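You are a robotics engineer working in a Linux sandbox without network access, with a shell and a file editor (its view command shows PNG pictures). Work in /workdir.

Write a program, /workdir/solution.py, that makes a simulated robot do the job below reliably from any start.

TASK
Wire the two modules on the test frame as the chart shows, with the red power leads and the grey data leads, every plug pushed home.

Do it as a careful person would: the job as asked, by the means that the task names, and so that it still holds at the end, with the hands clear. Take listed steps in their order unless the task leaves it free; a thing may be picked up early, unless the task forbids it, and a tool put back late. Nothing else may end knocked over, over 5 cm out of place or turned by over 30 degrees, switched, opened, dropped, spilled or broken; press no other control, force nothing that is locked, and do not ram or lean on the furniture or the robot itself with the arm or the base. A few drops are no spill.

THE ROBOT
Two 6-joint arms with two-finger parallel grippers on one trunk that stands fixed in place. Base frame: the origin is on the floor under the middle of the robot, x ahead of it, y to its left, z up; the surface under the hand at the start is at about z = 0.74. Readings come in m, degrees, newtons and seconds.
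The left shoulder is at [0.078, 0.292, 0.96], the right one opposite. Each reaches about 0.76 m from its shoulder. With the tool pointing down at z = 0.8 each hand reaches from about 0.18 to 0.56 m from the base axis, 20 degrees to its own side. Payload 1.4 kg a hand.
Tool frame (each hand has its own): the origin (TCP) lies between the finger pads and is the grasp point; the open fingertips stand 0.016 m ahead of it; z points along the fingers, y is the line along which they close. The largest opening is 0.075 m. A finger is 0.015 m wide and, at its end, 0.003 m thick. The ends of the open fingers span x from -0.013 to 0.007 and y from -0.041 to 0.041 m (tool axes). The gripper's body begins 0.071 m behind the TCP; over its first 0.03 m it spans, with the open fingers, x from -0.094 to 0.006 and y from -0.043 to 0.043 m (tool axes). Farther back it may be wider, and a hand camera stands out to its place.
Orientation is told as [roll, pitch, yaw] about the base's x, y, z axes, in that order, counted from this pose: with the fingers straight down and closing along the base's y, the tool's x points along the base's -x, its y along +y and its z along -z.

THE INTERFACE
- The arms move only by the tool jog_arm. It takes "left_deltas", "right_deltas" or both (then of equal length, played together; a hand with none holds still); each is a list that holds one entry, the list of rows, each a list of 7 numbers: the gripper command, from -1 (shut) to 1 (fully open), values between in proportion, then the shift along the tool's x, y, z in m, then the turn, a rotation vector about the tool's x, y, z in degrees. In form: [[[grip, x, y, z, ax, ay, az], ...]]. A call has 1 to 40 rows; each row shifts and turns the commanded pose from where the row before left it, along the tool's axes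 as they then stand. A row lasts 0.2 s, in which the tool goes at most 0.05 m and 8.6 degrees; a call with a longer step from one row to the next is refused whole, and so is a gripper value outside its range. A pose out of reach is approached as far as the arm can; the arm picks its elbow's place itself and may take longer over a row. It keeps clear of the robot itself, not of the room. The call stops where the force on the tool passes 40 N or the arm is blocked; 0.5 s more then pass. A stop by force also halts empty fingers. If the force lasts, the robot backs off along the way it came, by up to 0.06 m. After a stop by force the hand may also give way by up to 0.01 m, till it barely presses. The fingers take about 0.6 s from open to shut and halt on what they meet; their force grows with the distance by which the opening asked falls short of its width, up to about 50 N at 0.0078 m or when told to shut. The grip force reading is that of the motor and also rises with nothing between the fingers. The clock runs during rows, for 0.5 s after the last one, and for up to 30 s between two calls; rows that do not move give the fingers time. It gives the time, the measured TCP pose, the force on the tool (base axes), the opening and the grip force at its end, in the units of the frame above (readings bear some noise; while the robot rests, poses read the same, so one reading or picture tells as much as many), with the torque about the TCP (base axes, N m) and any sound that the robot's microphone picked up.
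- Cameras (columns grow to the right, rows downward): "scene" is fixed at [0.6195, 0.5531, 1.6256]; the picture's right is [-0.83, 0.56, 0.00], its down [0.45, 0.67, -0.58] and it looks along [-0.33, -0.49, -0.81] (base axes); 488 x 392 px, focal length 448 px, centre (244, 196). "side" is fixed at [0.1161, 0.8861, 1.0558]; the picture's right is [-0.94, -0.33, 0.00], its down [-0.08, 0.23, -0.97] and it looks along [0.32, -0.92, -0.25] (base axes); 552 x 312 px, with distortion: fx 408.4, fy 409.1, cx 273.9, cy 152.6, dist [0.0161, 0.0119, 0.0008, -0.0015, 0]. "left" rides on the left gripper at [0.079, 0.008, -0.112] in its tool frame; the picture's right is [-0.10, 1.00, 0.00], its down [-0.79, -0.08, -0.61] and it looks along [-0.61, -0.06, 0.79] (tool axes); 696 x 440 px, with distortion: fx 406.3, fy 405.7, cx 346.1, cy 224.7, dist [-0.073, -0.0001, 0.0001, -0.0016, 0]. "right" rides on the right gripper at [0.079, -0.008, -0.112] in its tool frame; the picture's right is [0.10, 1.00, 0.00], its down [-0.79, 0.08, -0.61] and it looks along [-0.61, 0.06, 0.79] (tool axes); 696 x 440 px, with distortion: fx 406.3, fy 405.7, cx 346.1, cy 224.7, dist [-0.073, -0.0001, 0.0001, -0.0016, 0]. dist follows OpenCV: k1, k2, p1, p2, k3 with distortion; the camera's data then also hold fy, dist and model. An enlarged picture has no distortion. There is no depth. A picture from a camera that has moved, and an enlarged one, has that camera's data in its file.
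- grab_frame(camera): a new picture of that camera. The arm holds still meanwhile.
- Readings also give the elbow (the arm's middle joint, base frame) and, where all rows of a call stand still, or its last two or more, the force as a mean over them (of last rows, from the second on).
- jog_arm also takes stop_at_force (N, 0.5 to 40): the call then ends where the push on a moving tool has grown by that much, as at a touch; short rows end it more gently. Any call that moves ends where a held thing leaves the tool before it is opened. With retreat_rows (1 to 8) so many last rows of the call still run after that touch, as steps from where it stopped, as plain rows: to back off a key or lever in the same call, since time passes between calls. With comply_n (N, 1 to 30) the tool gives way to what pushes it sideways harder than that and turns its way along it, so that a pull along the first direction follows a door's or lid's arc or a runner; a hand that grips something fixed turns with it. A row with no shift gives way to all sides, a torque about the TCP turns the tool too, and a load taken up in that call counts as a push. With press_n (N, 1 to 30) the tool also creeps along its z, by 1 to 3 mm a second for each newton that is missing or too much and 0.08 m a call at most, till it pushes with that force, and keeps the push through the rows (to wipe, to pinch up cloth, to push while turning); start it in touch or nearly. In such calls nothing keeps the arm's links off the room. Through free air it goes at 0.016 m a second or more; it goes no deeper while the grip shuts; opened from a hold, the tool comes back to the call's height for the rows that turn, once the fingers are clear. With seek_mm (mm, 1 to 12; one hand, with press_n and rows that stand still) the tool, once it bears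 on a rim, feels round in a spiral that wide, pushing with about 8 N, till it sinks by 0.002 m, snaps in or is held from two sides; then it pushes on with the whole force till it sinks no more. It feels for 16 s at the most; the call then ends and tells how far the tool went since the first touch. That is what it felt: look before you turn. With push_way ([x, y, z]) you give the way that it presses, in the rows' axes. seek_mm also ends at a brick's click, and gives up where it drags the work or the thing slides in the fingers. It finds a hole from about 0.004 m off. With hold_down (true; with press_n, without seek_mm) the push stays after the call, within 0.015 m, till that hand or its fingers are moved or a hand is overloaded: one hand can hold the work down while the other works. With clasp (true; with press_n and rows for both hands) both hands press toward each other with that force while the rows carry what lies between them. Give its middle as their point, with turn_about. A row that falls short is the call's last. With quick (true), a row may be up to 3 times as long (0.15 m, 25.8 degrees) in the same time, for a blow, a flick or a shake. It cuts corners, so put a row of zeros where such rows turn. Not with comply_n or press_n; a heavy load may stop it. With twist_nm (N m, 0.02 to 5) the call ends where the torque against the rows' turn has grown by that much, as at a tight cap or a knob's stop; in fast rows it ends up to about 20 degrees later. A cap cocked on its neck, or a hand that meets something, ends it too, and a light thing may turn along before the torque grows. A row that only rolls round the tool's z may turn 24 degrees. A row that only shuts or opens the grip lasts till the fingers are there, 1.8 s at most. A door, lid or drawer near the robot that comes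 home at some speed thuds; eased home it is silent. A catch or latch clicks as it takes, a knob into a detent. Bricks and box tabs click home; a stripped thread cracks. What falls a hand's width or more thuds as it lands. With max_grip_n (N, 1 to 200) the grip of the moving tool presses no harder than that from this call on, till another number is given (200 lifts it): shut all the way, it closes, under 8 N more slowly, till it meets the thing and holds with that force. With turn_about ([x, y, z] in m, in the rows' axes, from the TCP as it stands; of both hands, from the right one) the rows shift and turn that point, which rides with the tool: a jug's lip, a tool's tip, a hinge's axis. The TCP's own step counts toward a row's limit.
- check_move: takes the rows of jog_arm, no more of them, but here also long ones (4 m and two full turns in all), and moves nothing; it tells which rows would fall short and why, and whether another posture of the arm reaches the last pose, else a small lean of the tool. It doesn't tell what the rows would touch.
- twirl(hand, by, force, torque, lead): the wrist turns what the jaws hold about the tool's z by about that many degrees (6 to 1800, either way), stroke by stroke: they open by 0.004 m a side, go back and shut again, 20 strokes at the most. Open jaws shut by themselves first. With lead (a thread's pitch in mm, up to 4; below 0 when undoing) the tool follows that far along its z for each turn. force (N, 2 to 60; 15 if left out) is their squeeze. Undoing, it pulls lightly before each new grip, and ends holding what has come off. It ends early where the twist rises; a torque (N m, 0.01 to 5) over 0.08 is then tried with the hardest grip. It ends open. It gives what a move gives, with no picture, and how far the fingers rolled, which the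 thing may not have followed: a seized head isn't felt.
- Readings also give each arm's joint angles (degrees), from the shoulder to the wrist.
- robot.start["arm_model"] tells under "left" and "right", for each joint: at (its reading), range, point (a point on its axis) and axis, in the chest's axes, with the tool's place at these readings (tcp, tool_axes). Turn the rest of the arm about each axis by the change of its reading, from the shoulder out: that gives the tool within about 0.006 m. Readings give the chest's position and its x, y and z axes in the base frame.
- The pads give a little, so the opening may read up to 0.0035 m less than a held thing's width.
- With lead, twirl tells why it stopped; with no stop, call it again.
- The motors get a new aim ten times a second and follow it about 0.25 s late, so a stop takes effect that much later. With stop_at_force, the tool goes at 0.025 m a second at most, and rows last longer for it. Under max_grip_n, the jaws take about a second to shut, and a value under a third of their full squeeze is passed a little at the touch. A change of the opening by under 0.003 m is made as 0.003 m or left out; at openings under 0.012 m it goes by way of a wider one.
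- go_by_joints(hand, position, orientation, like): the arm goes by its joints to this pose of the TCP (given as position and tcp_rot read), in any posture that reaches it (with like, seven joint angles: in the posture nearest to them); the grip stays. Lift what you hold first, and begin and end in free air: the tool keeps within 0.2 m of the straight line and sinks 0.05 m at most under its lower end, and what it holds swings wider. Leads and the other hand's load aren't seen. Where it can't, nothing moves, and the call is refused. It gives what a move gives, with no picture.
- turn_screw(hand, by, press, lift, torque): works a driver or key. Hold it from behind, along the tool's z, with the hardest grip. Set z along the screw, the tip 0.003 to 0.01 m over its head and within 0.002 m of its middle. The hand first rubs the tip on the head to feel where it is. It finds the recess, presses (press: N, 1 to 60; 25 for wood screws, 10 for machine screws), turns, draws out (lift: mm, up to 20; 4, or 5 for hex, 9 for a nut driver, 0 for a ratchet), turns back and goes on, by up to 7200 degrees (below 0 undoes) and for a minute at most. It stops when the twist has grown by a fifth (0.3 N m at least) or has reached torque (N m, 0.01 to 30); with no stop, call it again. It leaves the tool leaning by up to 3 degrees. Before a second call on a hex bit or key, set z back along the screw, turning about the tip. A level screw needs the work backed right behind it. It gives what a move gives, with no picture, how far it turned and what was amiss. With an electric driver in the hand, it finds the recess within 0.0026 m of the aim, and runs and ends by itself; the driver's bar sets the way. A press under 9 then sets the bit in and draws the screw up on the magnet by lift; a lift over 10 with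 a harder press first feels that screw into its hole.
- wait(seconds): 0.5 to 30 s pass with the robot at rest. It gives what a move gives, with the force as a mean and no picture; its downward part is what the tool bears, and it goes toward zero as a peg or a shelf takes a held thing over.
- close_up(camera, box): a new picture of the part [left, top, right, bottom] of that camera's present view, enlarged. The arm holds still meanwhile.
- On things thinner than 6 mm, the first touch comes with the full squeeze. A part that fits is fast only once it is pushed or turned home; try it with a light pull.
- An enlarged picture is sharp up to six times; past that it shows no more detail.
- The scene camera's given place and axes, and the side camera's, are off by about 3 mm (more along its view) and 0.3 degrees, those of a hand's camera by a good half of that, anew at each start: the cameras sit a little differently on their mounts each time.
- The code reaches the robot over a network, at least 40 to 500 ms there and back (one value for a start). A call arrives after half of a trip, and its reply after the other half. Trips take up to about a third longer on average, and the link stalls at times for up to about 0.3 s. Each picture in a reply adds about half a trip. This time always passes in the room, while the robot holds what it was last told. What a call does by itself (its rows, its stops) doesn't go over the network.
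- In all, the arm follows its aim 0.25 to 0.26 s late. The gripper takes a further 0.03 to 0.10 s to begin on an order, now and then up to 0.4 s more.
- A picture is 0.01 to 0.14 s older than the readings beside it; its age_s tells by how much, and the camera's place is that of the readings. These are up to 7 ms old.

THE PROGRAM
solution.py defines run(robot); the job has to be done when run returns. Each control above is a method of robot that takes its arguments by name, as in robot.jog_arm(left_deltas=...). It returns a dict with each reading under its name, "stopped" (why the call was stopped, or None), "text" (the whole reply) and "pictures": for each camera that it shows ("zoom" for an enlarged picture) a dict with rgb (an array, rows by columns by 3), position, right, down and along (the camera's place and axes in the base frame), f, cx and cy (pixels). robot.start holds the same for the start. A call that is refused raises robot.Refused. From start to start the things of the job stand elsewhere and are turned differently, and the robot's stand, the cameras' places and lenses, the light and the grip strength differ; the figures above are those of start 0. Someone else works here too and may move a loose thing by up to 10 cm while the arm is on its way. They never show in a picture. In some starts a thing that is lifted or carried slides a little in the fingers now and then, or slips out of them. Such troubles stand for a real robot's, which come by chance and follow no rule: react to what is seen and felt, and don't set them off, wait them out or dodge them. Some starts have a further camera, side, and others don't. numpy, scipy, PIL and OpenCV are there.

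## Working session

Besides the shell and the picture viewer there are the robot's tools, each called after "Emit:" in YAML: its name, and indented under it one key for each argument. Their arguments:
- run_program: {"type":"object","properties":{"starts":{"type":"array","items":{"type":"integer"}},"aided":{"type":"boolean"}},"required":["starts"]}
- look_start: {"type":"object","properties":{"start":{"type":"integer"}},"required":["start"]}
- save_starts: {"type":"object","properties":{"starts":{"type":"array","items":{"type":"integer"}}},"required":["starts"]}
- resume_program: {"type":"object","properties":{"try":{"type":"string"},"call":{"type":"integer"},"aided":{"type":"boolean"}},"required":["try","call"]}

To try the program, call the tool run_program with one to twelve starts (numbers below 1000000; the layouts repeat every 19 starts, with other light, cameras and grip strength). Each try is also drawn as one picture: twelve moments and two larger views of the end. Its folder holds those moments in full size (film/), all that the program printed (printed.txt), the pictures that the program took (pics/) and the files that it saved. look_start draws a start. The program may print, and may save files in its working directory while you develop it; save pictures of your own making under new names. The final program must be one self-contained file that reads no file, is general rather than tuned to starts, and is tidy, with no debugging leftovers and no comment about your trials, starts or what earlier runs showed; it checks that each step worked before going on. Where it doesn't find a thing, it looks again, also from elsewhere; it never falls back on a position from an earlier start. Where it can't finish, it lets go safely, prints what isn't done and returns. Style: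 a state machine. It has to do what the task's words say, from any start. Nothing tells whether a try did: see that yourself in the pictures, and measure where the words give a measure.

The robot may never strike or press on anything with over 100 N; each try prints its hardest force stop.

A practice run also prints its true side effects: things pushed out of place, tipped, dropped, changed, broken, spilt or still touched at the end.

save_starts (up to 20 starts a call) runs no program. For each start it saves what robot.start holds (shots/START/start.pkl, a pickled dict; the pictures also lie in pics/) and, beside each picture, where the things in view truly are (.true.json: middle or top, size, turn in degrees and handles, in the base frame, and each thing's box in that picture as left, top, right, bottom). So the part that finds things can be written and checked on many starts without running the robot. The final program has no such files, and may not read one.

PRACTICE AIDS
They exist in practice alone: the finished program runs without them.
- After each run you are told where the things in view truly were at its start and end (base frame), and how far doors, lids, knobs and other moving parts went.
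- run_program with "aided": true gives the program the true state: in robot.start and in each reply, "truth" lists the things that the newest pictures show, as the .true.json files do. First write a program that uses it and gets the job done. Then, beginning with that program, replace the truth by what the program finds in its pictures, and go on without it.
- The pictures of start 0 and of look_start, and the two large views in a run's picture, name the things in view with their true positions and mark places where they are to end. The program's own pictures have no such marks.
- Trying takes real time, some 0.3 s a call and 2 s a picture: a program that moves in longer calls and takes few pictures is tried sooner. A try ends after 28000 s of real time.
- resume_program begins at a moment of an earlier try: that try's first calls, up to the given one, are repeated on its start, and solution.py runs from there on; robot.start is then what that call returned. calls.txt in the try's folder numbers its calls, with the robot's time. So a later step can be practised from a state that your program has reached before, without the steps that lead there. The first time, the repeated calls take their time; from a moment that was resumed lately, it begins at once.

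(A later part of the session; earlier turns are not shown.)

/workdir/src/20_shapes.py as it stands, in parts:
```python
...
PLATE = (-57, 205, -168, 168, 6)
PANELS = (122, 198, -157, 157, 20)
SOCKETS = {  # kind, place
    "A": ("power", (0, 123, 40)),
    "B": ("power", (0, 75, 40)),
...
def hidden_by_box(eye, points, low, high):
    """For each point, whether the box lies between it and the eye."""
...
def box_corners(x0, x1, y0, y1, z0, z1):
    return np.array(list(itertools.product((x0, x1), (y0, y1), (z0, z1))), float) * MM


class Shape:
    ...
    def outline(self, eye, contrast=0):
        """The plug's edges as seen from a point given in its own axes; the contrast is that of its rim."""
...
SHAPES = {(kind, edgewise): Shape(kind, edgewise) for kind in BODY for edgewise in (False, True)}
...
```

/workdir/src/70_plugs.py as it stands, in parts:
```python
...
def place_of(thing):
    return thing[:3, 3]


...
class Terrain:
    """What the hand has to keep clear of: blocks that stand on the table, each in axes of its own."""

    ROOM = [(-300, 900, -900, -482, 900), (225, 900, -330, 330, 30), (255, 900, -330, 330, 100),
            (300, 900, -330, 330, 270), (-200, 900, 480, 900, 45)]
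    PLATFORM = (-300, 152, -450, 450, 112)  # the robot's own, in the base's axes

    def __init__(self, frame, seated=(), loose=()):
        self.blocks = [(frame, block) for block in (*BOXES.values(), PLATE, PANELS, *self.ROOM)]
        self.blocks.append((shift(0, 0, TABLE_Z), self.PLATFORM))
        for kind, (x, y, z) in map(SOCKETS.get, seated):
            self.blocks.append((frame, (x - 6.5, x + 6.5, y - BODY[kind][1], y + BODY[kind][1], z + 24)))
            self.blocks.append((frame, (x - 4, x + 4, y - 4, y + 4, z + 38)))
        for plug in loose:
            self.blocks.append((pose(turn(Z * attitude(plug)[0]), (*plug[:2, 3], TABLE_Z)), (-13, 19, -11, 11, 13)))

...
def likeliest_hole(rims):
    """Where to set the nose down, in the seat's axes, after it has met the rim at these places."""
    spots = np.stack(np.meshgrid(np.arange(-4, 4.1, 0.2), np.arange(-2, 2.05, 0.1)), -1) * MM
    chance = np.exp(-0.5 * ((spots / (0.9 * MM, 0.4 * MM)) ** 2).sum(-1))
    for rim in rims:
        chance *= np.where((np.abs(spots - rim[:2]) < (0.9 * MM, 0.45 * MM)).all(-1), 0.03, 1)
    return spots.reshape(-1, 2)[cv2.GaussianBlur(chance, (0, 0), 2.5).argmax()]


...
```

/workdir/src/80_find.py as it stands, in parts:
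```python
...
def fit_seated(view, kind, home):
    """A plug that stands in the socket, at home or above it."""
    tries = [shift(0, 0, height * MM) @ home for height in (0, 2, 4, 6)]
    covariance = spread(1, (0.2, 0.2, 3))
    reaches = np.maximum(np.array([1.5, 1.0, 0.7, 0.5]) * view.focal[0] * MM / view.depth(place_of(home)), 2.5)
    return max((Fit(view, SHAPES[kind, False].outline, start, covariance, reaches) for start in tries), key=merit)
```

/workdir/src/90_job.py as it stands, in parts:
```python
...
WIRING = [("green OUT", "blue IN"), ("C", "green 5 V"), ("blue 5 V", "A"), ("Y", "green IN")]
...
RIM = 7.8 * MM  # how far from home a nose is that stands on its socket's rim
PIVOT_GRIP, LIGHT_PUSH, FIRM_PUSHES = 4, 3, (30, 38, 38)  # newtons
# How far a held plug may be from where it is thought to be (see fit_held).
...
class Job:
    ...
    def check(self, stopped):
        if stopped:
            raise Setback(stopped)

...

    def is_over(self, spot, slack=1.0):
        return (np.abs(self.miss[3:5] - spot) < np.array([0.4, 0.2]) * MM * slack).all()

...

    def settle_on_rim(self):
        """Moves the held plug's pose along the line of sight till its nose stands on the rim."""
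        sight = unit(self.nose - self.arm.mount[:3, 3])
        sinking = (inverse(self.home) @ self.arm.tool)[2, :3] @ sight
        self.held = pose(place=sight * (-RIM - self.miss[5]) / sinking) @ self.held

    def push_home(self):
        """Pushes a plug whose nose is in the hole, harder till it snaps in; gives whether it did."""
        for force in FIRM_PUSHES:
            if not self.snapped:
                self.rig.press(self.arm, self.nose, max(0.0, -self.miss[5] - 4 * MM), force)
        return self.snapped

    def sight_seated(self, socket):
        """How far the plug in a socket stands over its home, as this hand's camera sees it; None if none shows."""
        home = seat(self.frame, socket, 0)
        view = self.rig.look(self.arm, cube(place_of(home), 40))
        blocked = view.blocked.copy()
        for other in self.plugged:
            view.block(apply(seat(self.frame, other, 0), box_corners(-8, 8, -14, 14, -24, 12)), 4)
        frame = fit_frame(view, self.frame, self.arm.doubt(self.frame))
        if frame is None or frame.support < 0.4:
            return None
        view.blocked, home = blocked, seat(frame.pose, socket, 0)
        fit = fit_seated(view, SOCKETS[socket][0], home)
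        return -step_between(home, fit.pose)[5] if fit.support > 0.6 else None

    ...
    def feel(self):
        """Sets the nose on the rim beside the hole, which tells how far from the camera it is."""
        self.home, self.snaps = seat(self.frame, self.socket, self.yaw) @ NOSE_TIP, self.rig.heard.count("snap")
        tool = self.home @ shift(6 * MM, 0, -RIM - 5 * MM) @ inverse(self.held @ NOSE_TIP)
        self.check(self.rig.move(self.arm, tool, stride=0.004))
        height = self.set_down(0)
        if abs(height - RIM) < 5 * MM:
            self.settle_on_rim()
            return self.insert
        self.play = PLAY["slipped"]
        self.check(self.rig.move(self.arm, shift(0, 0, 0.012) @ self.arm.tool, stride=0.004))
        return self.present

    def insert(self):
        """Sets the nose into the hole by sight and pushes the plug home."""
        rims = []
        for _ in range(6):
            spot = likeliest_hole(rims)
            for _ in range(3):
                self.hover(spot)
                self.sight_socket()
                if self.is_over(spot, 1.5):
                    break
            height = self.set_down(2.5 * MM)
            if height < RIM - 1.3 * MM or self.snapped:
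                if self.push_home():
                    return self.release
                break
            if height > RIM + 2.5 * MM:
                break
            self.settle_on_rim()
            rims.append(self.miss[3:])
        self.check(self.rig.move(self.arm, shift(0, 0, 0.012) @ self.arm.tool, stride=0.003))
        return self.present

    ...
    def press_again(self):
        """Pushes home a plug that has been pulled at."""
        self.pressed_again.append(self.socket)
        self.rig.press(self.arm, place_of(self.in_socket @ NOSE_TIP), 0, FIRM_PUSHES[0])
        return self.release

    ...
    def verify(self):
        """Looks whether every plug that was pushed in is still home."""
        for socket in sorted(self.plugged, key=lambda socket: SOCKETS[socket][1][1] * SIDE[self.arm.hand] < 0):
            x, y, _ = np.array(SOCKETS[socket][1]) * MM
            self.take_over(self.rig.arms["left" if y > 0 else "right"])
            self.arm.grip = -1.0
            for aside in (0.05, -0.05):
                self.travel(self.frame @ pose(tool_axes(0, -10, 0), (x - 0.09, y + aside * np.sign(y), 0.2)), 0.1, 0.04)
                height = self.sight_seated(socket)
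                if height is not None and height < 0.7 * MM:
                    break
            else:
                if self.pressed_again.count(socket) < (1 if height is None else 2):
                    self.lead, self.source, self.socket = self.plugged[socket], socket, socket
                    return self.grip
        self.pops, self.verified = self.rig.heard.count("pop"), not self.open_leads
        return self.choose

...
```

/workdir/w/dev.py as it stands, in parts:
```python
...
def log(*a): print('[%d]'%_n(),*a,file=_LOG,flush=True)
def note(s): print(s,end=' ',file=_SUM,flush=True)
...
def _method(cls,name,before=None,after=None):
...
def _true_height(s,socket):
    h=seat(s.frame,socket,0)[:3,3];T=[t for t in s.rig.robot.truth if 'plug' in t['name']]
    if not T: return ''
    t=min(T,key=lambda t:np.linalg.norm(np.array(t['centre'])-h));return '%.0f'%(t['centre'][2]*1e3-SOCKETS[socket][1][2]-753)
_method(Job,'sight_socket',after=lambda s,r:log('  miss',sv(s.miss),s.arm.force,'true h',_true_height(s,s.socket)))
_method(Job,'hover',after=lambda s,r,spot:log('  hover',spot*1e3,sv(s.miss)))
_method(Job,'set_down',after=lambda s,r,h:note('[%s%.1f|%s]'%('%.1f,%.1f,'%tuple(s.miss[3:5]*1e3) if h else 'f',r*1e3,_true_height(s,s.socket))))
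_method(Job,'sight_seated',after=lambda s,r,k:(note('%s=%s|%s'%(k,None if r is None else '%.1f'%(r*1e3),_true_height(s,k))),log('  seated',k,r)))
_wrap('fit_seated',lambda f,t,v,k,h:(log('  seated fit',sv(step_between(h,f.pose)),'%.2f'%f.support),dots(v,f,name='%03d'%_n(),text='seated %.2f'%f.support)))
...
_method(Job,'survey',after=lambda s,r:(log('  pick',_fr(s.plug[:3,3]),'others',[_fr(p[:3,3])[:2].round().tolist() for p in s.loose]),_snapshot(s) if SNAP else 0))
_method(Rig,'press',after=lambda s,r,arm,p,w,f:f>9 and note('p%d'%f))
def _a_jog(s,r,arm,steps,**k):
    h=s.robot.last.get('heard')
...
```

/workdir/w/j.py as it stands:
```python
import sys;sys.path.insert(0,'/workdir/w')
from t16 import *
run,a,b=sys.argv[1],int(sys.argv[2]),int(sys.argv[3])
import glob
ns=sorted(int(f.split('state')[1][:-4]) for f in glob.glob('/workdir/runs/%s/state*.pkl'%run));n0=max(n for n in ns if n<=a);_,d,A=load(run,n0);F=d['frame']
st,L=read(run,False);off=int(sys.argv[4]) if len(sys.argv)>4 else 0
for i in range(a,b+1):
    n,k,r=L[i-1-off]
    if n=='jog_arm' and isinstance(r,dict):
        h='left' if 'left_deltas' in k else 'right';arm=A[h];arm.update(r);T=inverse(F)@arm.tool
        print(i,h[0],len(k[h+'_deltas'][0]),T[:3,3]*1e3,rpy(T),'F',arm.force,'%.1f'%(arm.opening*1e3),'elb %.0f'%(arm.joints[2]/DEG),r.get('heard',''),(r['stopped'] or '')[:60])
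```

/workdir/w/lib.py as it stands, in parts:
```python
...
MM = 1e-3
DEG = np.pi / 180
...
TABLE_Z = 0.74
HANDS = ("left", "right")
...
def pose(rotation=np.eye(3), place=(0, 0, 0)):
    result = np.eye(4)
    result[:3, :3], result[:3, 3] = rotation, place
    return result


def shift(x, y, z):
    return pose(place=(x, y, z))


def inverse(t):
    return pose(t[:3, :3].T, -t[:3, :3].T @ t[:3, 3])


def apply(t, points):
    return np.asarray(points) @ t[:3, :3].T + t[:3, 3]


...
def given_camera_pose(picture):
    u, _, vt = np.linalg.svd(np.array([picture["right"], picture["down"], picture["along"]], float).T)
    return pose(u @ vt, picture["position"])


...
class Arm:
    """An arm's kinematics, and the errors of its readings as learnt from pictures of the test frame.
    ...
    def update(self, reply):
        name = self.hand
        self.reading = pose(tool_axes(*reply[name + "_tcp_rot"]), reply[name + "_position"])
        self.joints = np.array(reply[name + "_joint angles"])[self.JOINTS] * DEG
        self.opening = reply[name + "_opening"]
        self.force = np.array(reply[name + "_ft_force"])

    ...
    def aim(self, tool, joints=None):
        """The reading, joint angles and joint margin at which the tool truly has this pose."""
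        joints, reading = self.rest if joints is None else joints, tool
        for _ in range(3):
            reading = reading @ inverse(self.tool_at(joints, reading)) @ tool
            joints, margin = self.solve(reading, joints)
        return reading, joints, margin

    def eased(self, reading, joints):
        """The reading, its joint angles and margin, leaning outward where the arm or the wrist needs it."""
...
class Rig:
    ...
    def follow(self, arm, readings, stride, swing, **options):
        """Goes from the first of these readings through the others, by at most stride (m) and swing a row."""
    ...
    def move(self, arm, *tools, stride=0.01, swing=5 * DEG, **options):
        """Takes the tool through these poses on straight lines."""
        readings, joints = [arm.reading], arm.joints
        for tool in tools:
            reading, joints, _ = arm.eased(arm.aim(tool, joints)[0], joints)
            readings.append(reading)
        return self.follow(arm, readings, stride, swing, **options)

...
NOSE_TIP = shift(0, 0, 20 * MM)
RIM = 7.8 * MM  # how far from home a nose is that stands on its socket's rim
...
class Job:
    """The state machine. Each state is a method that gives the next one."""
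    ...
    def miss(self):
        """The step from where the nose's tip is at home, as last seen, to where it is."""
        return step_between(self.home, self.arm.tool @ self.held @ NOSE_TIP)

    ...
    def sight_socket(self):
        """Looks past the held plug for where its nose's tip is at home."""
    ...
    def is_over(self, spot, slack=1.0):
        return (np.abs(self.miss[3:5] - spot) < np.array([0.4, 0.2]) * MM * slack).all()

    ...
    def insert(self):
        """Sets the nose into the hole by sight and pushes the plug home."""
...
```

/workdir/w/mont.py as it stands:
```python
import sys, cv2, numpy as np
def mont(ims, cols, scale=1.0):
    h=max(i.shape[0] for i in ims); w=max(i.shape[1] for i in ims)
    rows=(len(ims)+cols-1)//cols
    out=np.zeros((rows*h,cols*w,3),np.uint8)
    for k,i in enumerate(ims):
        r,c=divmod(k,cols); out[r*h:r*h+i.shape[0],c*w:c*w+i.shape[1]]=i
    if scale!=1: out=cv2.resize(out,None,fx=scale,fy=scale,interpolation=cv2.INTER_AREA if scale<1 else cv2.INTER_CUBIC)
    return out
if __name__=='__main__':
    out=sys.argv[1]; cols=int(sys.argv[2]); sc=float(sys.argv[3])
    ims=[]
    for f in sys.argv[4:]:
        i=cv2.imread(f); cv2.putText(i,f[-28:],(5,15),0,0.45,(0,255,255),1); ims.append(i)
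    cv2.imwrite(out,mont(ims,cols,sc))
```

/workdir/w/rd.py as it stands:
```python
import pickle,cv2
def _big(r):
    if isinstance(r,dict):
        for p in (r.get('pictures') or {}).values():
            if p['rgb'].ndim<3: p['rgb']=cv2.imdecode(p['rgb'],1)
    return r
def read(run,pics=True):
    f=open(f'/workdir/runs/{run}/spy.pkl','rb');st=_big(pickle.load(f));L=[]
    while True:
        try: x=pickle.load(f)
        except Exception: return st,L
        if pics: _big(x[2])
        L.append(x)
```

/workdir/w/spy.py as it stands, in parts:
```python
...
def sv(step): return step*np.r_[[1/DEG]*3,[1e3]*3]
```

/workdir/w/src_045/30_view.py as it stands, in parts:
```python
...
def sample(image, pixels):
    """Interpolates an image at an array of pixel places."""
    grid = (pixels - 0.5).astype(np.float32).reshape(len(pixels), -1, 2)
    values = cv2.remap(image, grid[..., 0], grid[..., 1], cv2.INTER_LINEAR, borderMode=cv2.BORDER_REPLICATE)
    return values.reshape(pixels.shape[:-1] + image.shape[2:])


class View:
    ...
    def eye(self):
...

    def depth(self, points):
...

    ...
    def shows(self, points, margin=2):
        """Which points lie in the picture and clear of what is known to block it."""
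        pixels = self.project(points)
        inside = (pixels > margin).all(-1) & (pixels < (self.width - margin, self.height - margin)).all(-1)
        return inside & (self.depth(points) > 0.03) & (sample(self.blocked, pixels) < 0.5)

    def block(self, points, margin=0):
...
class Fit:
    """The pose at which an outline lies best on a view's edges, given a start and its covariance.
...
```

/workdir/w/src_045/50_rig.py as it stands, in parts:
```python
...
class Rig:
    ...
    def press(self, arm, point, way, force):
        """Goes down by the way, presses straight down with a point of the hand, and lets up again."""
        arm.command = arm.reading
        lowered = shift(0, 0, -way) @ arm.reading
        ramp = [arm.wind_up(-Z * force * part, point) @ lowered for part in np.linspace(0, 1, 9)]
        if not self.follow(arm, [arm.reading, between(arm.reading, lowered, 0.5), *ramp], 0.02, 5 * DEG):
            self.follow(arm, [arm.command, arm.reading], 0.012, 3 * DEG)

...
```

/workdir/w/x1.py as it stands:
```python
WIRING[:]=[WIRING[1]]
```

```bash
cd /workdir; w/s 046 | cut -c1-1800
```

```text
== 046_start16 
32 S p(-117,119,h21,t-2,r0)q0l5 H91(11,11) pv55 pr75 H21(-3,21) [f8.9|8] [0.7,-0.3,7.9|8] [-1.6,-0.3,7.1|7] [-0.9,-0.2,7.8|7] [-2.6,-0.8,8.6|8] [-0.3,0.4,7.7|8] [0.5,-0.3,7.7|8] pr191 H24(-3,23) [f7.9|8] [-1.5,-1.0,7.2|8] [-1.5,-2.6,8.2|8] [-1.2,-0.7,7.3|7] [-0.5,-0.3,7.7|7] [-0.3,-0.1,7.5|7] [-0.7,0.5,6.8|6] pr304 H24(-2,21) [f9.3|8] [0.4,-0.1,7.6|8] [-1.5,-0.8,7.3|7] [-1.0,0.3,6.9|7] [-1.2,0.0,8.2|7] [-0.3,0.0,7.3|6] [0.3,-0.1,8.2|7] pr422 H25(-2,21) [f9.1|8] [-1.4,0.0,6.0|6] * p30 OK:A 
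446 S p(-69,172,h2,t-3,r18)q9l99 slide464 !!472:the plug isn't where it was seen!! 
476 S 
516 G <pop> lay_out523 pr528 H23(-3,12) [f8.5|8] [-1.6,-0.2,6.9|7] [-0.5,-0.3,8.1|8] [-0.7,-0.3,8.4|8] [-1.5,-0.3,7.1|7] [-0.6,-0.1,7.8|7] [-0.6,0.1,7.5|7] pr641 H23(-2,11) [f8.7|8] [-1.4,-0.6,7.0|7] [-0.4,-0.2,7.5|7] [0.0,-0.2,7.9|7] [-0.1,-0.1,7.7|7] [-0.1,-0.2,7.7|7] [0.1,0.4,7.0|6] pr743 H22(-2,10) [f9.4|8] [-1.0,-0.5,7.7|8] [-0.9,-0.4,7.3|7] [-0.6,0.0,7.3|7] [-0.1,0.0,7.8|7] [-2.3,-0.6,8.9|8] [0.3,-0.8,7.5|8] pr866 H23(-3,12) [f7.9|8] [-1.3,-0.8,7.0|7] [-0.3,0.5,7.2|7] [-0.8,-1.7,9.2|8] [-1.2,-0.8,7.2|7] [-0.4,-0.1,7.1|7] [-2.8,0.5,9.2|8] pr978 !!978:the plug doesn't go in!! lay_down981 
985 S p(-58,273,h-77,t15,r145)q2l35 H58(6,20) pv1006 pr1021 H23(-2,25) [f8.1|8] [-0.8,-0.6,7.6|8] [-0.7,-0.7,7.3|7] [-0.3,-0.2,7.2|7] [-1.0,-0.1,8.2|7] [-1.6,-0.3,8.2|7] [-0.8,-0.0,7.3|7] pr1124 H24(-2,25) [f8.0|8] [-0.1,-0.1,6.1|7] * p30 OK:A 
1161 S p(-58,289,h-41,t-2,r0)q0l20 H70(7,16) pv1181 pr1198 H14(-3,21) [f8.3|8] [-1.0,0.4,6.5|7] [0.0,0.1,7.2|6] [0.1,-0.4,8.6|7] [-0.6,-0.5,8.3|8] [1.0,-0.3,8.1|8] LIMIT END1301 
== 046_start18 
35 S p(-100,127,h7,t-3,r0)q0l-5 H95(9,11) pv56 pr77 H28(-5,24) [f7.6|8] [-1.6,-0.8,7.2|7] [-0.8,-0.5,7.7|7] [0.3,0.0,6.6|6] [0.0,-0.1,9.0|7] [-1.1,-0.8,8.7|8] [-1.0,0.0,7.9|8] pr176 H34(-4,23) [f8.2|8] [-0.7,-0.3,6.1|7] * p30 OK:A 
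206 S p(-66,178,h-2,t-3,r0)q9l99 slide214 p(-80,206,h-6,t-3,r5)q0l10 H82(9,14) pv230 pr249 H16(-3,23) [f7.1|8] [-0.6,-0.9,7.2|7] [-0.1,0.0,6.3|6] * p30 OK:C 
289 G <pop> pr296 H18(-2,12) [f8.5|8] [-1.0,0.3,6.2|7] * p30 OK:green 5 V 
322 G <pop> pr329 H17(-4,11) [f8.4|8] [-0.4,-0.8,9.1|8] [0.5,-0.2,7.8|8] [-1.2,-0.0,7.7|8] [0.6,0.8,7.9|8] [1.3,-1.2,7.8|8] [1.1,0.1,7.8|8] pr444 H21(-3,13) [f7.6|8] [-3.2,-0.6,7.7|8] [-1.1,-0.9,7.1|7] [-0.4,-0.1,7.2|7] [0.2,-0.7,8.4|7] [-0.4,0.0,6.6|6] [-1.7,-0.2,9.7|8] pr553 H21(-2,12) [f7.9|8] [-1.3,-0.2,6.5|7] * p30 OK:C 
576 V C=0.7|0 C=0.9|0 
580 G press_again586 p30 OK:C 
591 V green 5 V=0.7|0 C=0.5|0 finish596 END597 
== 046_start8 
32 S p(-121,175,h13,t1,r-1)q0l10 !!54:the plug in the hand can't be made out!! lay_down57 
61 S p(-5,252,h12,t2,r-1)q0l35 H55(3,17) pv77 pr92 H18(-5,21) [f7.6|8] [-1.1,-0.0,4.2|4] * p30 OK:A 
120 S p(-16,235,h-28,t10,r0)q0l30 H63(4,16) pv135 pr151 H19(-6,19) [f8.3|8] [0.1,-0.2,6.3|7] * p30 OK:green 5 V 
172 G <pop> pr178 H19(-3,12) [f8.4|8] [-0.9,0.3,4.9|5] * p30 OK:C 
203 V C=0.6|0 green 5 V=0.1|0 finish208 END209 
```

```bash
cd /workdir && grep -E "hover|miss|feel|insert" runs/046_start18/log.txt | sed -n 1,62p | cut -c1-130; python3 w/j.py 046_start18 84 104
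```

```text
[84] feel left A
[88]   miss [-0.3 -0.8  0.5  5.8 -0.2 -7.6] [-4.4  2.6  1.9] true h 8
[88] insert left A
[91]   hover [0. 0.] [ -0.1   0.2   0.1   0.1  -0.1 -10.6]
[92]   miss [ -0.2   0.3  -0.1  -0.3   1.  -10.5] [-1.7  2.1  0.6] true h 11
[94]   hover [0. 0.] [  0.   -0.2  -0.1   0.3   0.  -11.2]
[95]   miss [  0.1  -0.2  -0.1   0.2  -0.1 -11.5] [-1.7  2.4  0.1] true h 12
[98]   miss [ 0.  -0.7  0.1 -1.6 -0.8 -7.2] [-2.7  1.1  1.5] true h 7
[103]   hover [0.  0.1] [  0.2  -0.2   0.1   0.5  -0.1 -10.7]
[104]   miss [  0.2  -0.1  -0.1   0.1   1.5 -10.8] [-2.1  3.1  0.7] true h 10
[106]   hover [0.  0.1] [ -0.2   0.3   0.   -0.1  -0.1 -10.7]
[107]   miss [ -0.2   0.4  -0.    0.3   0.  -10.7] [0.7 1.1 0.7] true h 10
[110]   miss [-0.7 -0.8  0.1 -0.8 -0.5 -7.7] [-2.1  2.7 -0.3] true h 7
[115]   hover [0.2 0.2] [ -0.1  -0.   -0.    0.    0.6 -11.5]
[116]   miss [ -0.1   0.   -0.    0.3   0.6 -11.5] [-0.5  0.1  0.8] true h 11
[120]   hover [0.2 0.2] [  0.1  -0.1  -0.    0.4   0.1 -10.9]
[121]   miss [  0.2  -0.    0.    0.6   0.3 -11. ] [-5.2  3.7  0.6] true h 10
[124]   miss [ 0.  -0.3  0.1  0.3  0.  -6.6] [-4.7  2.8  3.3] true h 6
[129]   hover [0.  0.2] [  0.    0.   -0.1   0.2   0.  -11. ]
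[130]   miss [  0.    0.2  -0.2   0.1   0.8 -10.9] [-2.4  1.8 -0.1] true h 9
[131]   hover [0.  0.2] [ -0.2  -0.1   0.3  -0.1   0.2 -11.6]
[132]   miss [ -0.2  -0.    0.2  -0.1   0.7 -11.5] [-2.8  2.8  0.5] true h 9
[134]   hover [0.  0.2] [  0.1  -0.1   0.2  -0.3   0.1 -11.4]
[135]   miss [  0.1  -0.1   0.2   0.2  -0.  -11.5] [-2.1  1.8  0.2] true h 9
[138]   miss [-0.6 -0.8  0.4  0.  -0.1 -9. ] [-3.4  1.9  0.1] true h 7
[139]   hover [0.2 0.2] [-0.1 -0.1 -0.1  0.3  0.  -9.5]
[140]   miss [-0.2  0.  -0.1  0.5  0.8 -9.2] [-3.4  2.7  0.8] true h 8
[145]   hover [0.2 0.2] [  0.2  -0.1   0.1   0.2  -0.4 -11.3]
[146]   miss [  0.2  -0.   -0.    0.4  -0.4 -11.3] [-2.6  2.6  0.1] true h 10
[151]   hover [0.2 0.2] [  0.1   0.2  -0.1   0.5  -0.6 -11.4]
[152]   miss [  0.1   0.2  -0.1   0.9  -0.5 -11.1] [-2.4  1.  -0.5] true h 10
[155]   miss [ 0.  -1.1  0.1 -1.1 -0.8 -8.7] [-0.2 -1.   5.2] true h 8
[160]   hover [0.2 0.2] [  0.2  -0.1   0.2  -0.1   0.  -11.6]
[161]   miss [  0.1   0.1   0.1   0.1   0.9 -10.6] [ 3.9 -3.5 -1.6] true h 10
[166]   hover [0.2 0.2] [ -0.2   0.2  -0.4  -0.2   0.8 -11.3]
[167]   miss [ -0.1   0.2  -0.2   0.2   0.6 -11.5] [-1.9  1.9 -0.4] true h 11
[171]   hover [0.2 0.2] [  0.1   0.   -0.1   0.5   0.2 -10.8]
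[172]   miss [  0.1   0.1  -0.1   0.5   0.6 -11. ] [-2.3  2.4  0.5] true h 11
[175]   miss [-0.5 -0.4 -0.1 -1.   0.  -7.9] [ 1.5 -1.1  3.3] true h 8
[183] feel left A
[187]   miss [-0.6 -0.5  0.5  5.5 -0.2 -8.2] [-3.2  2.8  0.7] true h 8
[187] insert left A
[192]   hover [0. 0.] [ -0.1  -0.1   0.3  -0.2   0.9 -11.8]
[193]   miss [ -0.2   0.    0.2   0.4   1.7 -11.4] [-2.5  1.5  1. ] true h 12
[194]   hover [0. 0.] [  0.1  -0.    0.3  -0.2   0.  -11. ]
[195]   miss [  0.1  -0.1   0.2  -0.3   0.5 -10.9] [-1.8  1.8  1.4] true h 11
[197]   hover [0. 0.] [  0.    0.1  -0.2  -0.    0.1 -11.2]
[198]   miss [  0.    0.1  -0.3   0.1   0.6 -11. ] [-1.6  2.1  0. ] true h 11
[201]   miss [-0.3 -0.7  0.1 -0.7 -0.3 -6.1] [-2.   1.3  3.4] true h 7
[256] feel left C
[260]   miss [ 0.  -0.3 -0.   5.9 -0.3 -7.1] [ 0.2 -1.4  3. ] true h 8
[260] insert left C
[265]   hover [0. 0.] [  0.1  -0.2  -0.    0.5  -0.2 -11.2]
[266]   miss [  0.1  -0.1  -0.1   0.2   0.3 -10.8] [-1.8  2.4 -0.1] true h 11
[269]   hover [0. 0.] [ -0.1  -0.    0.2  -0.    0.2 -11.8]
[270]   miss [ -0.1   0.    0.2  -0.    0.3 -11.9] [0.3 2.  0.3] true h 12
[275]   hover [0. 0.] [  0.2   0.1   0.2  -0.8  -1.1 -11. ]
[276]   miss [  0.2   0.1   0.2  -0.3  -1.3 -11.2] [-5.8  5.7 -0.3] true h 11
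[279]   miss [ 0.1 -0.2  0.2 -0.6 -0.9 -7.2] [ 2.5 -3.4  3. ] true h 7
[280]   hover [0. 0.] [ -0.2  -0.1  -0.2  -0.    0.1 -10.1]
[281]   miss [ -0.1  -0.1  -0.1   0.    0.  -10.1] [-4.1  4.  -0.9] true h 10
[284]   miss [-0.1 -0.3 -0.  -0.1  0.  -6.3] [ 1.6 -1.1  1.5] true h 6
85 l 5 [-21.1 122.8  83.4] [  0.3 -27.2  -0.3] F [ 4.7 -3.2 -1.1] 18.9 elb 108  
86 l 10 [-20.3 124.   76. ] [  0.9 -27.9  -0.6] F [-5.4  1.9 15.1] 18.9 elb 109  
87 l 1 [-20.  124.3  77.7] [  0.8 -28.4  -0.6] F [-4.4  2.6  1.9] 18.9 elb 110  
89 l 6 [-13.5 124.5  80.3] [  0.6 -27.5   0. ] F [-1.   1.7  1.1] 18.9 elb 107  
90 l 5 [-13.5 124.4  81.6] [  0.6 -27.4   0. ] F [ 0.3 -0.2 -0.2] 18.9 elb 107  
91 l 4 [-13.3 124.   80.9] [  0.6 -27.4  -0.1] F [-1.7  2.1  0.6] 18.9 elb 107  
93 l 5 [-14.1 122.7  82.1] [  0.3 -27.8   0. ] F [-3.8  2.7  1.6] 18.9 elb 107  
94 l 4 [-14.2 123.   81.9] [  0.3 -27.8   0. ] F [-1.7  2.4  0.1] 18.9 elb 107  
96 l 10 [-12.8 123.1  76.1] [  0.4 -28.2  -0.1] F [-1.7 -0.2 11.6] 18.9 elb 108  
97 l 1 [-12.2 123.2  77.3] [  0.4 -28.3  -0.1] F [-2.7  1.1  1.5] 18.9 elb 108  
99 l 6 [-13.1 123.3  80.1] [  0.3 -27.8   0. ] F [-4.6  4.3  1.3] 18.9 elb 107  
100 l 5 [-13.2 124.8  81. ] [  0.4 -27.7   0. ] F [-1.7  0.3  0.2] 18.9 elb 107  
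101 l 4 [-12.6 123.3  81. ] [  0.4 -27.1  -0.1] F [-1.3  1.3 -0.5] 18.9 elb 106  
102 l 5 [-12.7 124.3  81.4] [  0.6 -27.4  -0.1] F [-3.2  2.1  0.3] 18.9 elb 107  
103 l 4 [-13.3 124.1  80.3] [  0.2 -27.8   0. ] F [-2.1  3.1  0.7] 18.9 elb 108  
```

```bash
cd /workdir && cat > w/k1.py <<'E'
import sys,re;sys.path.insert(0,'/workdir/w')
from t16 import *
np.set_printoptions(precision=2,suppress=True)
for run in sys.argv[1:]:
    st,L=read(run,False);A={h:Arm(h,st) for h in HANDS}
    lines=open('/workdir/runs/%s/log.txt'%run).read().split('\n');R=[]
    for i,l in enumerate(lines):
        m=re.match(r'\[(\d+)\]   hover \[.*?\] \[(.*?)\]',l)
        if not m: continue
        n=int(m.group(1));h0=np.array(m.group(2).split(),float)
        nx=[x for x in lines[i+1:i+4] if 'miss' in x]
        if not nx: continue
        h1=np.array(re.search(r'miss \[(.*?)\]',nx[0]).group(1).split(),float)
        hand='left' if 'left_deltas' in L[n-1][1] else 'right';a=A[hand];a.update(L[n-1][2]);r0=a.reading
        r1=given_camera_pose(L[n][2]['pictures']['zoom'])@inverse(a.given_mount)
        d=(apply(r1,(-.01,0,.04))-apply(r0,(-.01,0,.04)))*1e3*(-1,1,-1)
        R.append(np.r_[d,h1[3:]-h0[3:]-d,h1[3:5]])
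    R=np.array(R);print(run,len(R),'settling',R[:,:3].mean(0),R[:,:3].std(0),'picture',R[:,3:6].mean(0),R[:,3:6].std(0),'miss',R[:,6:].mean(0),R[:,6:].std(0))
E
python3 w/k1.py 046_start16 046_start18 046_start8; python3 - <<'E'
import sys;sys.path.insert(0,'/workdir/w')
from t16 import *
np.set_printoptions(precision=2,suppress=True)
st,L=read('046_start18',False);a=Arm('left',st)
for n in list(range(99,107))+list(range(111,121)):
    name,k,r=L[n-1]
    if name=='jog_arm':
        a.update(r);rows=np.array(k['left_deltas'][0]);print(n,len(rows),a.reading[:3,:3]@rows[:,1:4].sum(0)*1e3,a.reading[:3,:3]@rows[:,4:].sum(0),'->',a.reading[:3,3]*1e3,a.joints/DEG,r['clock'])
    else: print(n,'pic',(given_camera_pose(r['pictures']['zoom'])@inverse(a.given_mount))[:3,3]*1e3)
E
```

```text
046_start16 142 settling [-0.15  0.22  0.06] [0.2  0.18 0.21] picture [-0.03  0.12  0.13] [0.59 0.7  0.28] miss [-0.1  0.4] [0.85 0.8 ]
046_start18 59 settling [ 0.19 -0.07 -0.02] [0.19 0.16 0.23] picture [-0.11  0.29  0.09] [0.42 0.53 0.23] miss [0.07 0.25] [0.93 0.67]
046_start8 4 settling [ 0.04 -0.05  0.19] [0.13 0.18 0.18] picture [-0.14  0.4   0.26] [0.2  0.91 0.14] miss [-0.2   0.23] [0.25 0.64]
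99 6 [-0.23  0.78  3.72] [0.03 0.65 0.08] -> [407.   61.7 819.7] [ 36.6  28.8 107.2  21.  103.7  34.1] 153.7
100 5 [0.43 0.82 0.85] [0.12 0.23 0.09] -> [406.9  63.2 820.6] [ 36.4  28.6 107.4  21.2 103.7  34. ] 155.3
101 4 [ 0.52 -0.68 -0.05] [0.03 0.12 0.05] -> [407.5  61.7 820.7] [ 36.4  29.1 106.4  22.1 103.3  34.1] 156.8
102 5 [-0.11  0.82 -0.16] [ 0.04 -0.48  0.15] -> [407.4  62.7 821. ] [ 36.4  28.9 106.6  22.  103.6  34. ] 158.4
103 4 [ 0.01 -0.17 -0.46] [-0.15 -0.18  0.06] -> [406.8  62.5 819.9] [ 36.5  28.6 107.5  20.9 103.6  34.1] 159.9
104 pic [406.43  62.64 820.11]
105 4 [ 0.22 -1.45  0.51] [ 0.16  0.13 -0.12] -> [407.3  61.2 820.6] [ 36.6  28.8 107.   21.3 103.6  34.1] 161.8
106 5 [-0.65 -0.01  0.03] [ 0.09  0.1  -0.02] -> [406.9  60.9 820.1] [ 36.7  29.2 106.4  22.1 103.6  34.1] 163.4
111 6 [-0.25  1.16  3.84] [-0.73  0.82  0.05] -> [407.   63.5 819.5] [ 36.5  28.8 107.3  21.1 104.   34. ] 169.8
112 5 [ 0.08 -1.57  1.04] [-0.27  0.22 -0.1 ] -> [406.9  61.7 820.4] [ 36.5  28.8 107.   21.4 103.4  34.1] 171.5
113 5 [0.15 0.2  0.13] [ 0.19 -0.08  0.02] -> [406.6  62.1 820.2] [ 36.5  28.8 107.2  21.4 103.4  34.2] 173.1
114 5 [ 0.46 -0.2   0.33] [ 0.19 -0.08 -0.18] -> [407.   60.4 820.4] [ 36.7  29.  106.8  21.5 103.8  34.3] 174.8
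115 5 [0.07 1.51 0.13] [0.   0.12 0.03] -> [407.2  62.2 820.7] [ 36.5  28.8 107.   21.6 103.8  34.1] 176.4
116 pic [406.89  62.28 820.71]
117 4 [ 0.06 -0.31 -0.17] [-0.09 -0.01 -0.05] -> [407.6  62.1 820.8] [ 36.5  28.9 106.8  21.7 103.8  34.1] 178.4
118 4 [-0.64 -0.12 -0.26] [-0.18 -0.02 -0.06] -> [406.3  61.8 820.1] [ 36.7  28.9 107.   21.5 103.8  34.1] 179.8
119 5 [0.65 0.18 0.44] [-0.18 -0.02  0.04] -> [407.4  61.4 820.7] [ 36.5  28.8 107.1  21.2 103.6  34.1] 181.5
120 5 [-0.44  0.56 -0.15] [ 0.18  0.09 -0.08] -> [406.7  61.9 820.1] [ 36.5  28.7 107.3  21.1 103.6  34.1] 183.3
```

```bash
cd /workdir && grep -l "seek_mm" w/*.py | head; for f in $(grep -l -i "seek" runs/*/printed.txt runs/*/calls.txt 2>/dev/null | head -12); do echo $f; grep -i "seek" $f | head -2 | cut -c1-250; done; ls w/*.md NOTES* 2>/dev/null
```

```text
w/e5.py
w/e8.py
w/e9.py
runs/011_start0/printed.txt
seek [-0.  -6.4 -2.1  0.7  2.1 -4.8] [-11.7   2.3   9. ] 0.0192 ['clock: 79.1', 'the left tool went since the first touch: [-0.0027, 0.0004, -0.0026]', 'stops so far: 1, the hardest at 44 N', 'stopped in row 5 (left hand): the force on the tool passe
runs/015_start0/printed.txt
seek [-0.4 -0.8 -0.4  0.5  1.3 -0.9] [-1.7  0.5  2.3] [0.02, -0.01, 0.0] 0.019 ['the left tool went since the first touch: [-0.0005, -0.0005, -0.0067]', 'heard: snap', 'stopped in row 5 (left hand): it sank and bears again, or is held from two sides;
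runs/016_start0/printed.txt
  seek 16s [ 1.6 -2.5  0.6  1.5  2.2 -1. ] [-5.   1.3  3. ] ['the left tool went since the first touch: [-0.001, 0.0012, -0.0063]', 'heard: snap', 'stopped in row 5 (left hand): it sank and bears again, or is held from']
  seek 18s [-2.3 -0.2 -0.4 -3.2 -3.3 -8. ] [-0.8  1.1 11.3] ['the left tool went since the first touch: [0.0015, -0.0019, 0.0002]']
```

```bash
cd /workdir && cat > w/x2.py <<'E'
def _exp(s):
    rig,arm=s.rig,s.arm
    def tool(spot,h): return s.home@shift(*spot,-RIM-h*MM)@inverse(s.held@NOSE_TIP)
    def show(tag):
        a=s.miss[3:]*1e3;s.sight_socket();b=s.miss[3:]*1e3;note('%s(%.1f,%.1f>%.1f,%.1f,%.1f)'%(tag,*a[:2],*b))
    for mode in 'abab':
      for start in ((6,0),(-3,2)):
        rig.move(arm,tool(np.array(start)*MM,5),stride=.003);note('\n'+mode)
        for k in range(4):
            for _ in range(1 if mode=='a' else 3):
                rig.move(arm,tool((0,0),4),stride=.0015)
                if s.is_over((0,0)): break
            show('')
        rig.follow(arm,[arm.reading,shift(0,0,-.003)@arm.reading],.0015,1);show('down')
Job.insert=_exp
E
EXTRA="w/x1.py w/x2.py" w/b 046 88
```

```text
(no output)
```

Emit:
resume_program:
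  try: "046_start18"
  call: 88

```text
start 18: the program ran to its end; ended at 230 s after 112 calls; force stops 0; side effects: tw red1 b is still touched; tw red1 is still touched; picture: runs/047_start18/film.png
truly, at the start (base frame, m): red power lead middle [0.518, 0.297, 0.743]; power plug middle [0.414, 0.347, 0.746], turned -105.0 degrees; power plug middle [0.403, 0.307, 0.746], turned -105.0 degrees; red power lead middle [0.424, 0.128, 0.744]; power plug middle [0.318, 0.109, 0.746], turned -84.0 degrees; power plug middle [0.322, 0.067, 0.746], turned -84.0 degrees; grey data lead middle [0.439, -0.258, 0.743]; data plug middle [0.325, -0.228, 0.746], turned -89.0 degrees; data plug middle [0.326, -0.27, 0.746], turned -89.0 degrees; grey data lead middle [0.512, -0.433, 0.743]; data plug middle [0.397, -0.413, 0.746], turned -89.0 degrees; data plug middle [0.398, -0.455, 0.746], turned -89.0 degrees; relay middle [0.405, 0.445, 0.752], turned -89.0 degrees
truly, at the end (base frame, m): red power lead middle [0.518, 0.297, 0.743]; power plug middle [0.414, 0.347, 0.746], turned -105.0 degrees; power plug middle [0.403, 0.307, 0.746], turned -105.0 degrees; red power lead middle [0.477, 0.119, 0.774]; power plug middle [0.356, 0.119, 0.746], turned -95.0 degrees; power plug middle [0.421, 0.063, 0.804], turned -90.0 degrees; grey data lead middle [0.439, -0.258, 0.743]; data plug middle [0.325, -0.228, 0.746], turned -89.0 degrees; data plug middle [0.326, -0.27, 0.746], turned -89.0 degrees; grey data lead middle [0.512, -0.433, 0.743]; data plug middle [0.397, -0.413, 0.746], turned -89.0 degrees; data plug middle [0.398, -0.455, 0.746], turned -89.0 degrees; wiring chart middle [0.8, 0.007, 0.873], turned -97.0 degrees; relay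 middle [0.405, 0.445, 0.752], turned -89.0 degrees; fuse middle [0.325, 0.495, 0.752], turned -87.0 degrees
Not done: the lead from C to green 5 V.
```

```bash
cd /workdir; w/s 047
```

```text
== 047_start18 
a (0.1,0.6>0.3,0.6,-12.3) (0.4,0.9>0.3,1.9,-10.9) (-0.0,0.2>-0.4,0.9,-11.0) (-1.4,-0.5>-0.9,-1.0,-12.6) down(-1.0,-1.1>-1.0,-1.1,-10.5) 
a (-0.9,-0.3>-0.5,0.0,-11.7) (-1.1,-0.1>-0.5,-0.0,-11.7) (-0.1,0.7>0.7,0.3,-12.0) (-0.2,0.5>0.5,-0.7,-12.0) down(0.5,-0.5>0.6,-0.6,-10.5) 
b (1.4,-0.0>1.3,0.6,-10.4) (-0.0,0.0>0.2,0.0,-11.8) (0.3,0.3>0.4,0.4,-11.2) (-0.3,0.4>0.6,-0.5,-11.5) down(0.4,-0.3>0.4,-0.5,-9.3) 
b (-0.5,0.2>0.2,-0.3,-11.5) (1.3,0.5>0.9,0.9,-12.1) (-0.2,0.1>0.0,0.4,-10.9) (0.1,-0.2>0.1,0.4,-11.0) down(-1.1,0.1>-0.8,-0.5,-10.6) 
a (-0.1,-0.9>0.7,-2.1,-11.6) (0.5,1.0>0.4,1.4,-10.3) (-0.4,0.9>0.0,0.1,-11.5) (-0.3,-1.0>-0.5,-0.4,-12.9) down(-0.5,0.2>-0.7,0.7,-10.7) 
a (-0.4,-0.2>-0.4,0.1,-11.5) (-0.3,0.3>-0.0,0.2,-12.9) (0.2,0.8>1.0,0.0,-10.7) (0.2,-0.0>-0.1,0.4,-11.5) down(-0.9,-0.1>-0.8,-0.3,-10.6) 
b (-0.0,0.1>0.5,-0.6,-11.4) (-0.1,-0.2>0.0,-0.4,-11.0) (-0.4,-0.3>-0.3,0.1,-12.8) (-0.5,-0.7>-0.9,-0.1,-12.3) down(-0.6,1.3>0.1,0.6,-8.9) 
b (-1.0,-0.7>-0.8,-0.4,-13.7) (-0.3,0.2>0.1,-0.0,-11.1) (0.1,-0.0>0.1,-0.1,-11.1) (0.1,0.2>0.4,0.1,-12.6) down(0.2,0.3>0.4,0.1,-11.2) END199 
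```

```bash
cd /workdir && grep -E "seated" runs/046_start18/log.txt runs/046_start8/log.txt | cut -c1-140; grep -E "^\[5[2-4]\]" runs/046_start8/log.txt; ls runs/046_start18/v5[789]*.jpg runs/046_start8/v20*.jpg | tr '\n' ' '; python3 w/mont.py w/a.png 3 0.7 runs/046_start18/v578.jpg runs/046_start18/v580.jpg runs/046_start18/v593.jpg runs/046_start8/v208.jpg runs/046_start8/v054.jpg runs/046_start16/v472.jpg
```

```text
runs/046_start18/log.txt:[578]   seated fit [-0.5  1.3 -0.2 -0.   0.2 -0.7] 0.85
runs/046_start18/log.txt:[578]   seated C 0.0007075726113305869
runs/046_start18/log.txt:[580]   seated fit [-0.5  0.6 -0.3 -0.  -0.1 -0.9] 0.93
runs/046_start18/log.txt:[580]   seated C 0.0009119631289690178
runs/046_start18/log.txt:[593]   seated fit [-0.1  1.4 -0.2 -0.   0.  -0.7] 0.84
runs/046_start18/log.txt:[593]   seated green 5 V 0.0006954125297197189
runs/046_start18/log.txt:[596]   seated fit [ 0.1  1.3 -0.3 -0.1  0.3 -0.5] 0.84
runs/046_start18/log.txt:[596]   seated C 0.0005165196972137798
runs/046_start8/log.txt:[205]   seated fit [-0.1  1.5 -0.1 -0.   0.2 -0.6] 0.84
runs/046_start8/log.txt:[205]   seated C 0.0005886130862693406
runs/046_start8/log.txt:[208]   seated fit [-0.1 -0.3 -0.5  0.   0.1 -0.1] 0.84
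runs/046_start8/log.txt:[208]   seated green 5 V 7.680750757710353e-05
[54]   plug [-120.   175.5   31.1] [-167.6    1.2   -0.8] 0.56 51 0.2s true p[-1.9  2.6 -0.1] yaw -168 tilt 90
[54]   held lean 80.6 [ 8.1  0.2 13. ] open 19.1
[54]   plug [-120.   175.5   31.1] [-167.6    1.2   -0.8] 0.57 51 0.3s true p[-1.9  2.6 -0.1] yaw -168 tilt 90
[54]   held lean 80.6 [ 8.1  0.2 13. ] open 19.1
[54] SETBACK the plug in the hand can't be made out
runs/046_start18/v571.jpg runs/046_start18/v578.jpg runs/046_start18/v580.jpg runs/046_start18/v583.jpg runs/046_start18/v593.jpg runs/046_start18/v596.jpg runs/046_start18/v598s.jpg runs/046_start8/v205.jpg runs/046_start8/v208.jpg 
```

View /workdir/w/a.png

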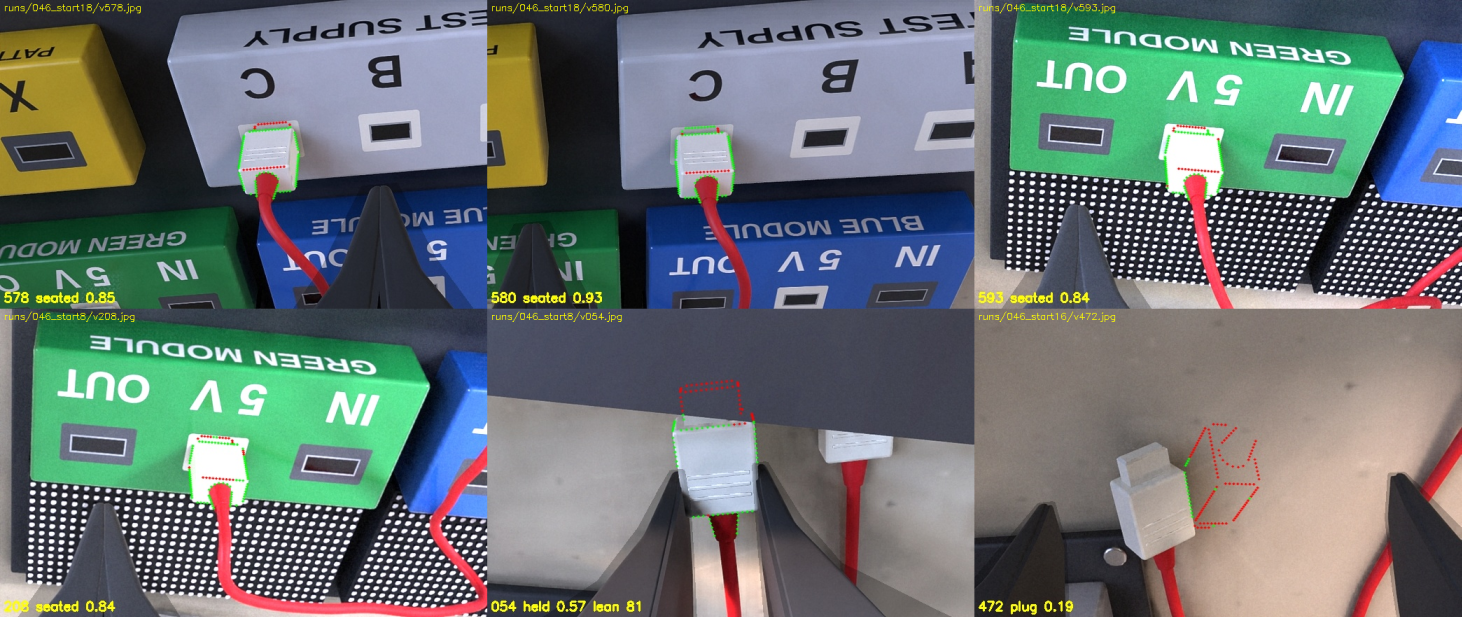

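```bash
cd /workdir && python3 - <<'E'
def sub(old,new):
    global s
    assert s.count(old)==1,(old,s.count(old));s=s.replace(old,new)
def between(a,b,new):
    global s
    i=s.index(a);j=s.index(b,i);s=s[:i]+new+s[j:]
P='src/90_job.py';s=open(P).read()
sub("PIVOT_GRIP, LIGHT_PUSH, FIRM_PUSHES = 4, 3, (30, 38, 38)  # newtons","PIVOT_GRIP, TOUCH, TRIAL_PUSH, FIRM_PUSH, HARD_PUSH = 4, 3, 12, 30, 38  # newtons")
between("    def is_over(","    def settle_on_rim",'''    def nose_to(self, spot, height):
        """Brings the nose's tip to this height over a spot of the socket's rim, upright if the arm allows."""
        arm, tip = self.arm, self.home @ shift(*spot, -RIM - height)
        in_hand = inverse(self.held @ NOSE_TIP)
        reading = arm.aim(tip @ in_hand, arm.joints)[0]
        easing = arm.eased(reading, arm.joints)[0][:3, :3] @ reading[:3, :3].T
        self.check(self.rig.move(arm, pose(easing @ tip[:3, :3], place_of(tip)) @ in_hand, stride=0.003))

    def hover(self, spot):
        """Steers the nose's tip by sight till it is just over this spot."""
        self.nose_to(spot, 6 * MM)
        self.nose_to(spot, 3 * MM)
        for _ in range(5):
            self.nose_to(spot, 2.5 * MM)
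            self.sight_socket()
            if (np.abs(self.miss[3:5] - spot) < (0.8 * MM, 0.5 * MM)).all():
                break

    def push(self, force, height=4 * MM):
        """Lowers the nose toward this height over home and pushes; gives the height at which it is seen to rest."""
        self.rig.press(self.arm, self.nose, max(0.0, -self.miss[5] - height), force)
        self.sight_socket()
        return -self.miss[5]

''')
between("    def push_home(self):","    def sight_seated","")
between("        tool = self.home @ shift(6 * MM, 0, -RIM - 5 * MM)","            self.settle_on_rim()",'''        self.nose_to((6 * MM, 0), 5 * MM)
        if abs(self.push(TOUCH, 0) - RIM) < 5 * MM:
''')
between("        rims = []\n","        self.check(self.rig.move(self.arm, shift(0, 0, 0.012) @ self.arm.tool, stride=0.003))",'''        rims = []
        for _ in range(5):
            self.hover(likeliest_hole(rims))
            for force, sunk in ((TRIAL_PUSH, 0.6 * MM), (FIRM_PUSH, 1.2 * MM), (HARD_PUSH, 2 * MM), (HARD_PUSH, 0)):
                height = self.push(force)
                if self.snapped:
                    return self.release
                if height > RIM - sunk:
                    break
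            if abs(height - RIM) > 2 * MM:
                break
            if height > RIM + 0.4 * MM:
                self.settle_on_rim()
            rims.append(self.miss[3:])
''')
sub("0, FIRM_PUSHES[0])","0, FIRM_PUSH)")
sub("height < 0.7 * MM","height < 1.3 * MM")
open(P,'w').write(s)
P='src/70_plugs.py';s=open(P).read()
sub("0.03, 1)","0.2, 1)")
sub('''    PLATFORM = (-300, 152, -450, 450, 112)  # the robot's own, in the base's axes
''','')
sub("self.PLATFORM","PLATFORM")
open(P,'w').write(s)
P='src/20_shapes.py';s=open(P).read()
sub('''PANELS = (122, 198, -157, 157, 20)
''','''PANELS = (122, 198, -157, 157, 20)
PLATFORM = (-300, 152, -450, 450, 112)  # the robot's own, so in the base's axes
''')
open(P,'w').write(s)
P='src/30_view.py';s=open(P).read()
sub('''        return inside & (self.depth(points) > 0.03) & (sample(self.blocked, pixels) < 0.5)
''','''        if self.eye[0] < PLATFORM[1] * MM:
            inside &= ~hidden_by_box(self.eye, points, *(box_corners(*PLATFORM[:4], 0, PLATFORM[4])[::7] + TABLE_Z * Z))
        return inside & (self.depth(points) > 0.03) & (sample(self.blocked, pixels) < 0.5)
''')
open(P,'w').write(s)
P='src/80_find.py';s=open(P).read()
sub('''    tries = [shift(0, 0, height * MM) @ home for height in (0, 2, 4, 6)]
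''','''    def outline(eye):
        points = SHAPES[kind, False].outline(eye)
        return points[points[:, 2] < 12.5 * MM]

    tries = [shift(0, 0, height * MM) @ home for height in (0, 2, 4, 6)]
''')
sub("Fit(view, SHAPES[kind, False].outline, start, covariance, reaches)","Fit(view, outline, start, covariance, reaches)")
open(P,'w').write(s)
P='src/50_rig.py';s=open(P).read()
sub('''        if not self.follow(arm, [arm.reading, between(arm.reading, lowered, 0.5), *ramp], 0.02, 5 * DEG):''',
'''        descent = [between(arm.reading, lowered, part) for part in (0, 0.25, 0.5, 0.75)]
        if not self.follow(arm, descent + ramp, 0.02, 5 * DEG):''')
open(P,'w').write(s)
P='w/dev.py';s=open(P).read()
between("_method(Job,'set_down'","_method(Job,'sight_seated'","""_method(Job,'push',before=lambda s,f,*a:f==TRIAL_PUSH and note('(%.1f,%.1f)'%tuple(s.miss[3:5]*1e3)),after=lambda s,r,f,*a:note('%s%.1f|%s'%({3:'f',12:'t%.1f,%.1f,'%tuple(s.miss[3:5]*1e3),30:'F',38:'H'}[f],r*1e3,_true_height(s,s.socket))))
""")
sub("_method(Rig,'press',after=lambda s,r,arm,p,w,f:f>9 and note('p%d'%f))\n","")
sub("_method(Job,'hover',after=lambda s,r,spot:log('  hover',spot*1e3,sv(s.miss)))\n","")
open(P,'w').write(s)
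E
cat > w/x1.py <<'E'
WIRING[:]=[WIRING[1],WIRING[3]]
LIMIT=480
E
EXTRA=w/x1.py w/b
```

```text
(no output)
```

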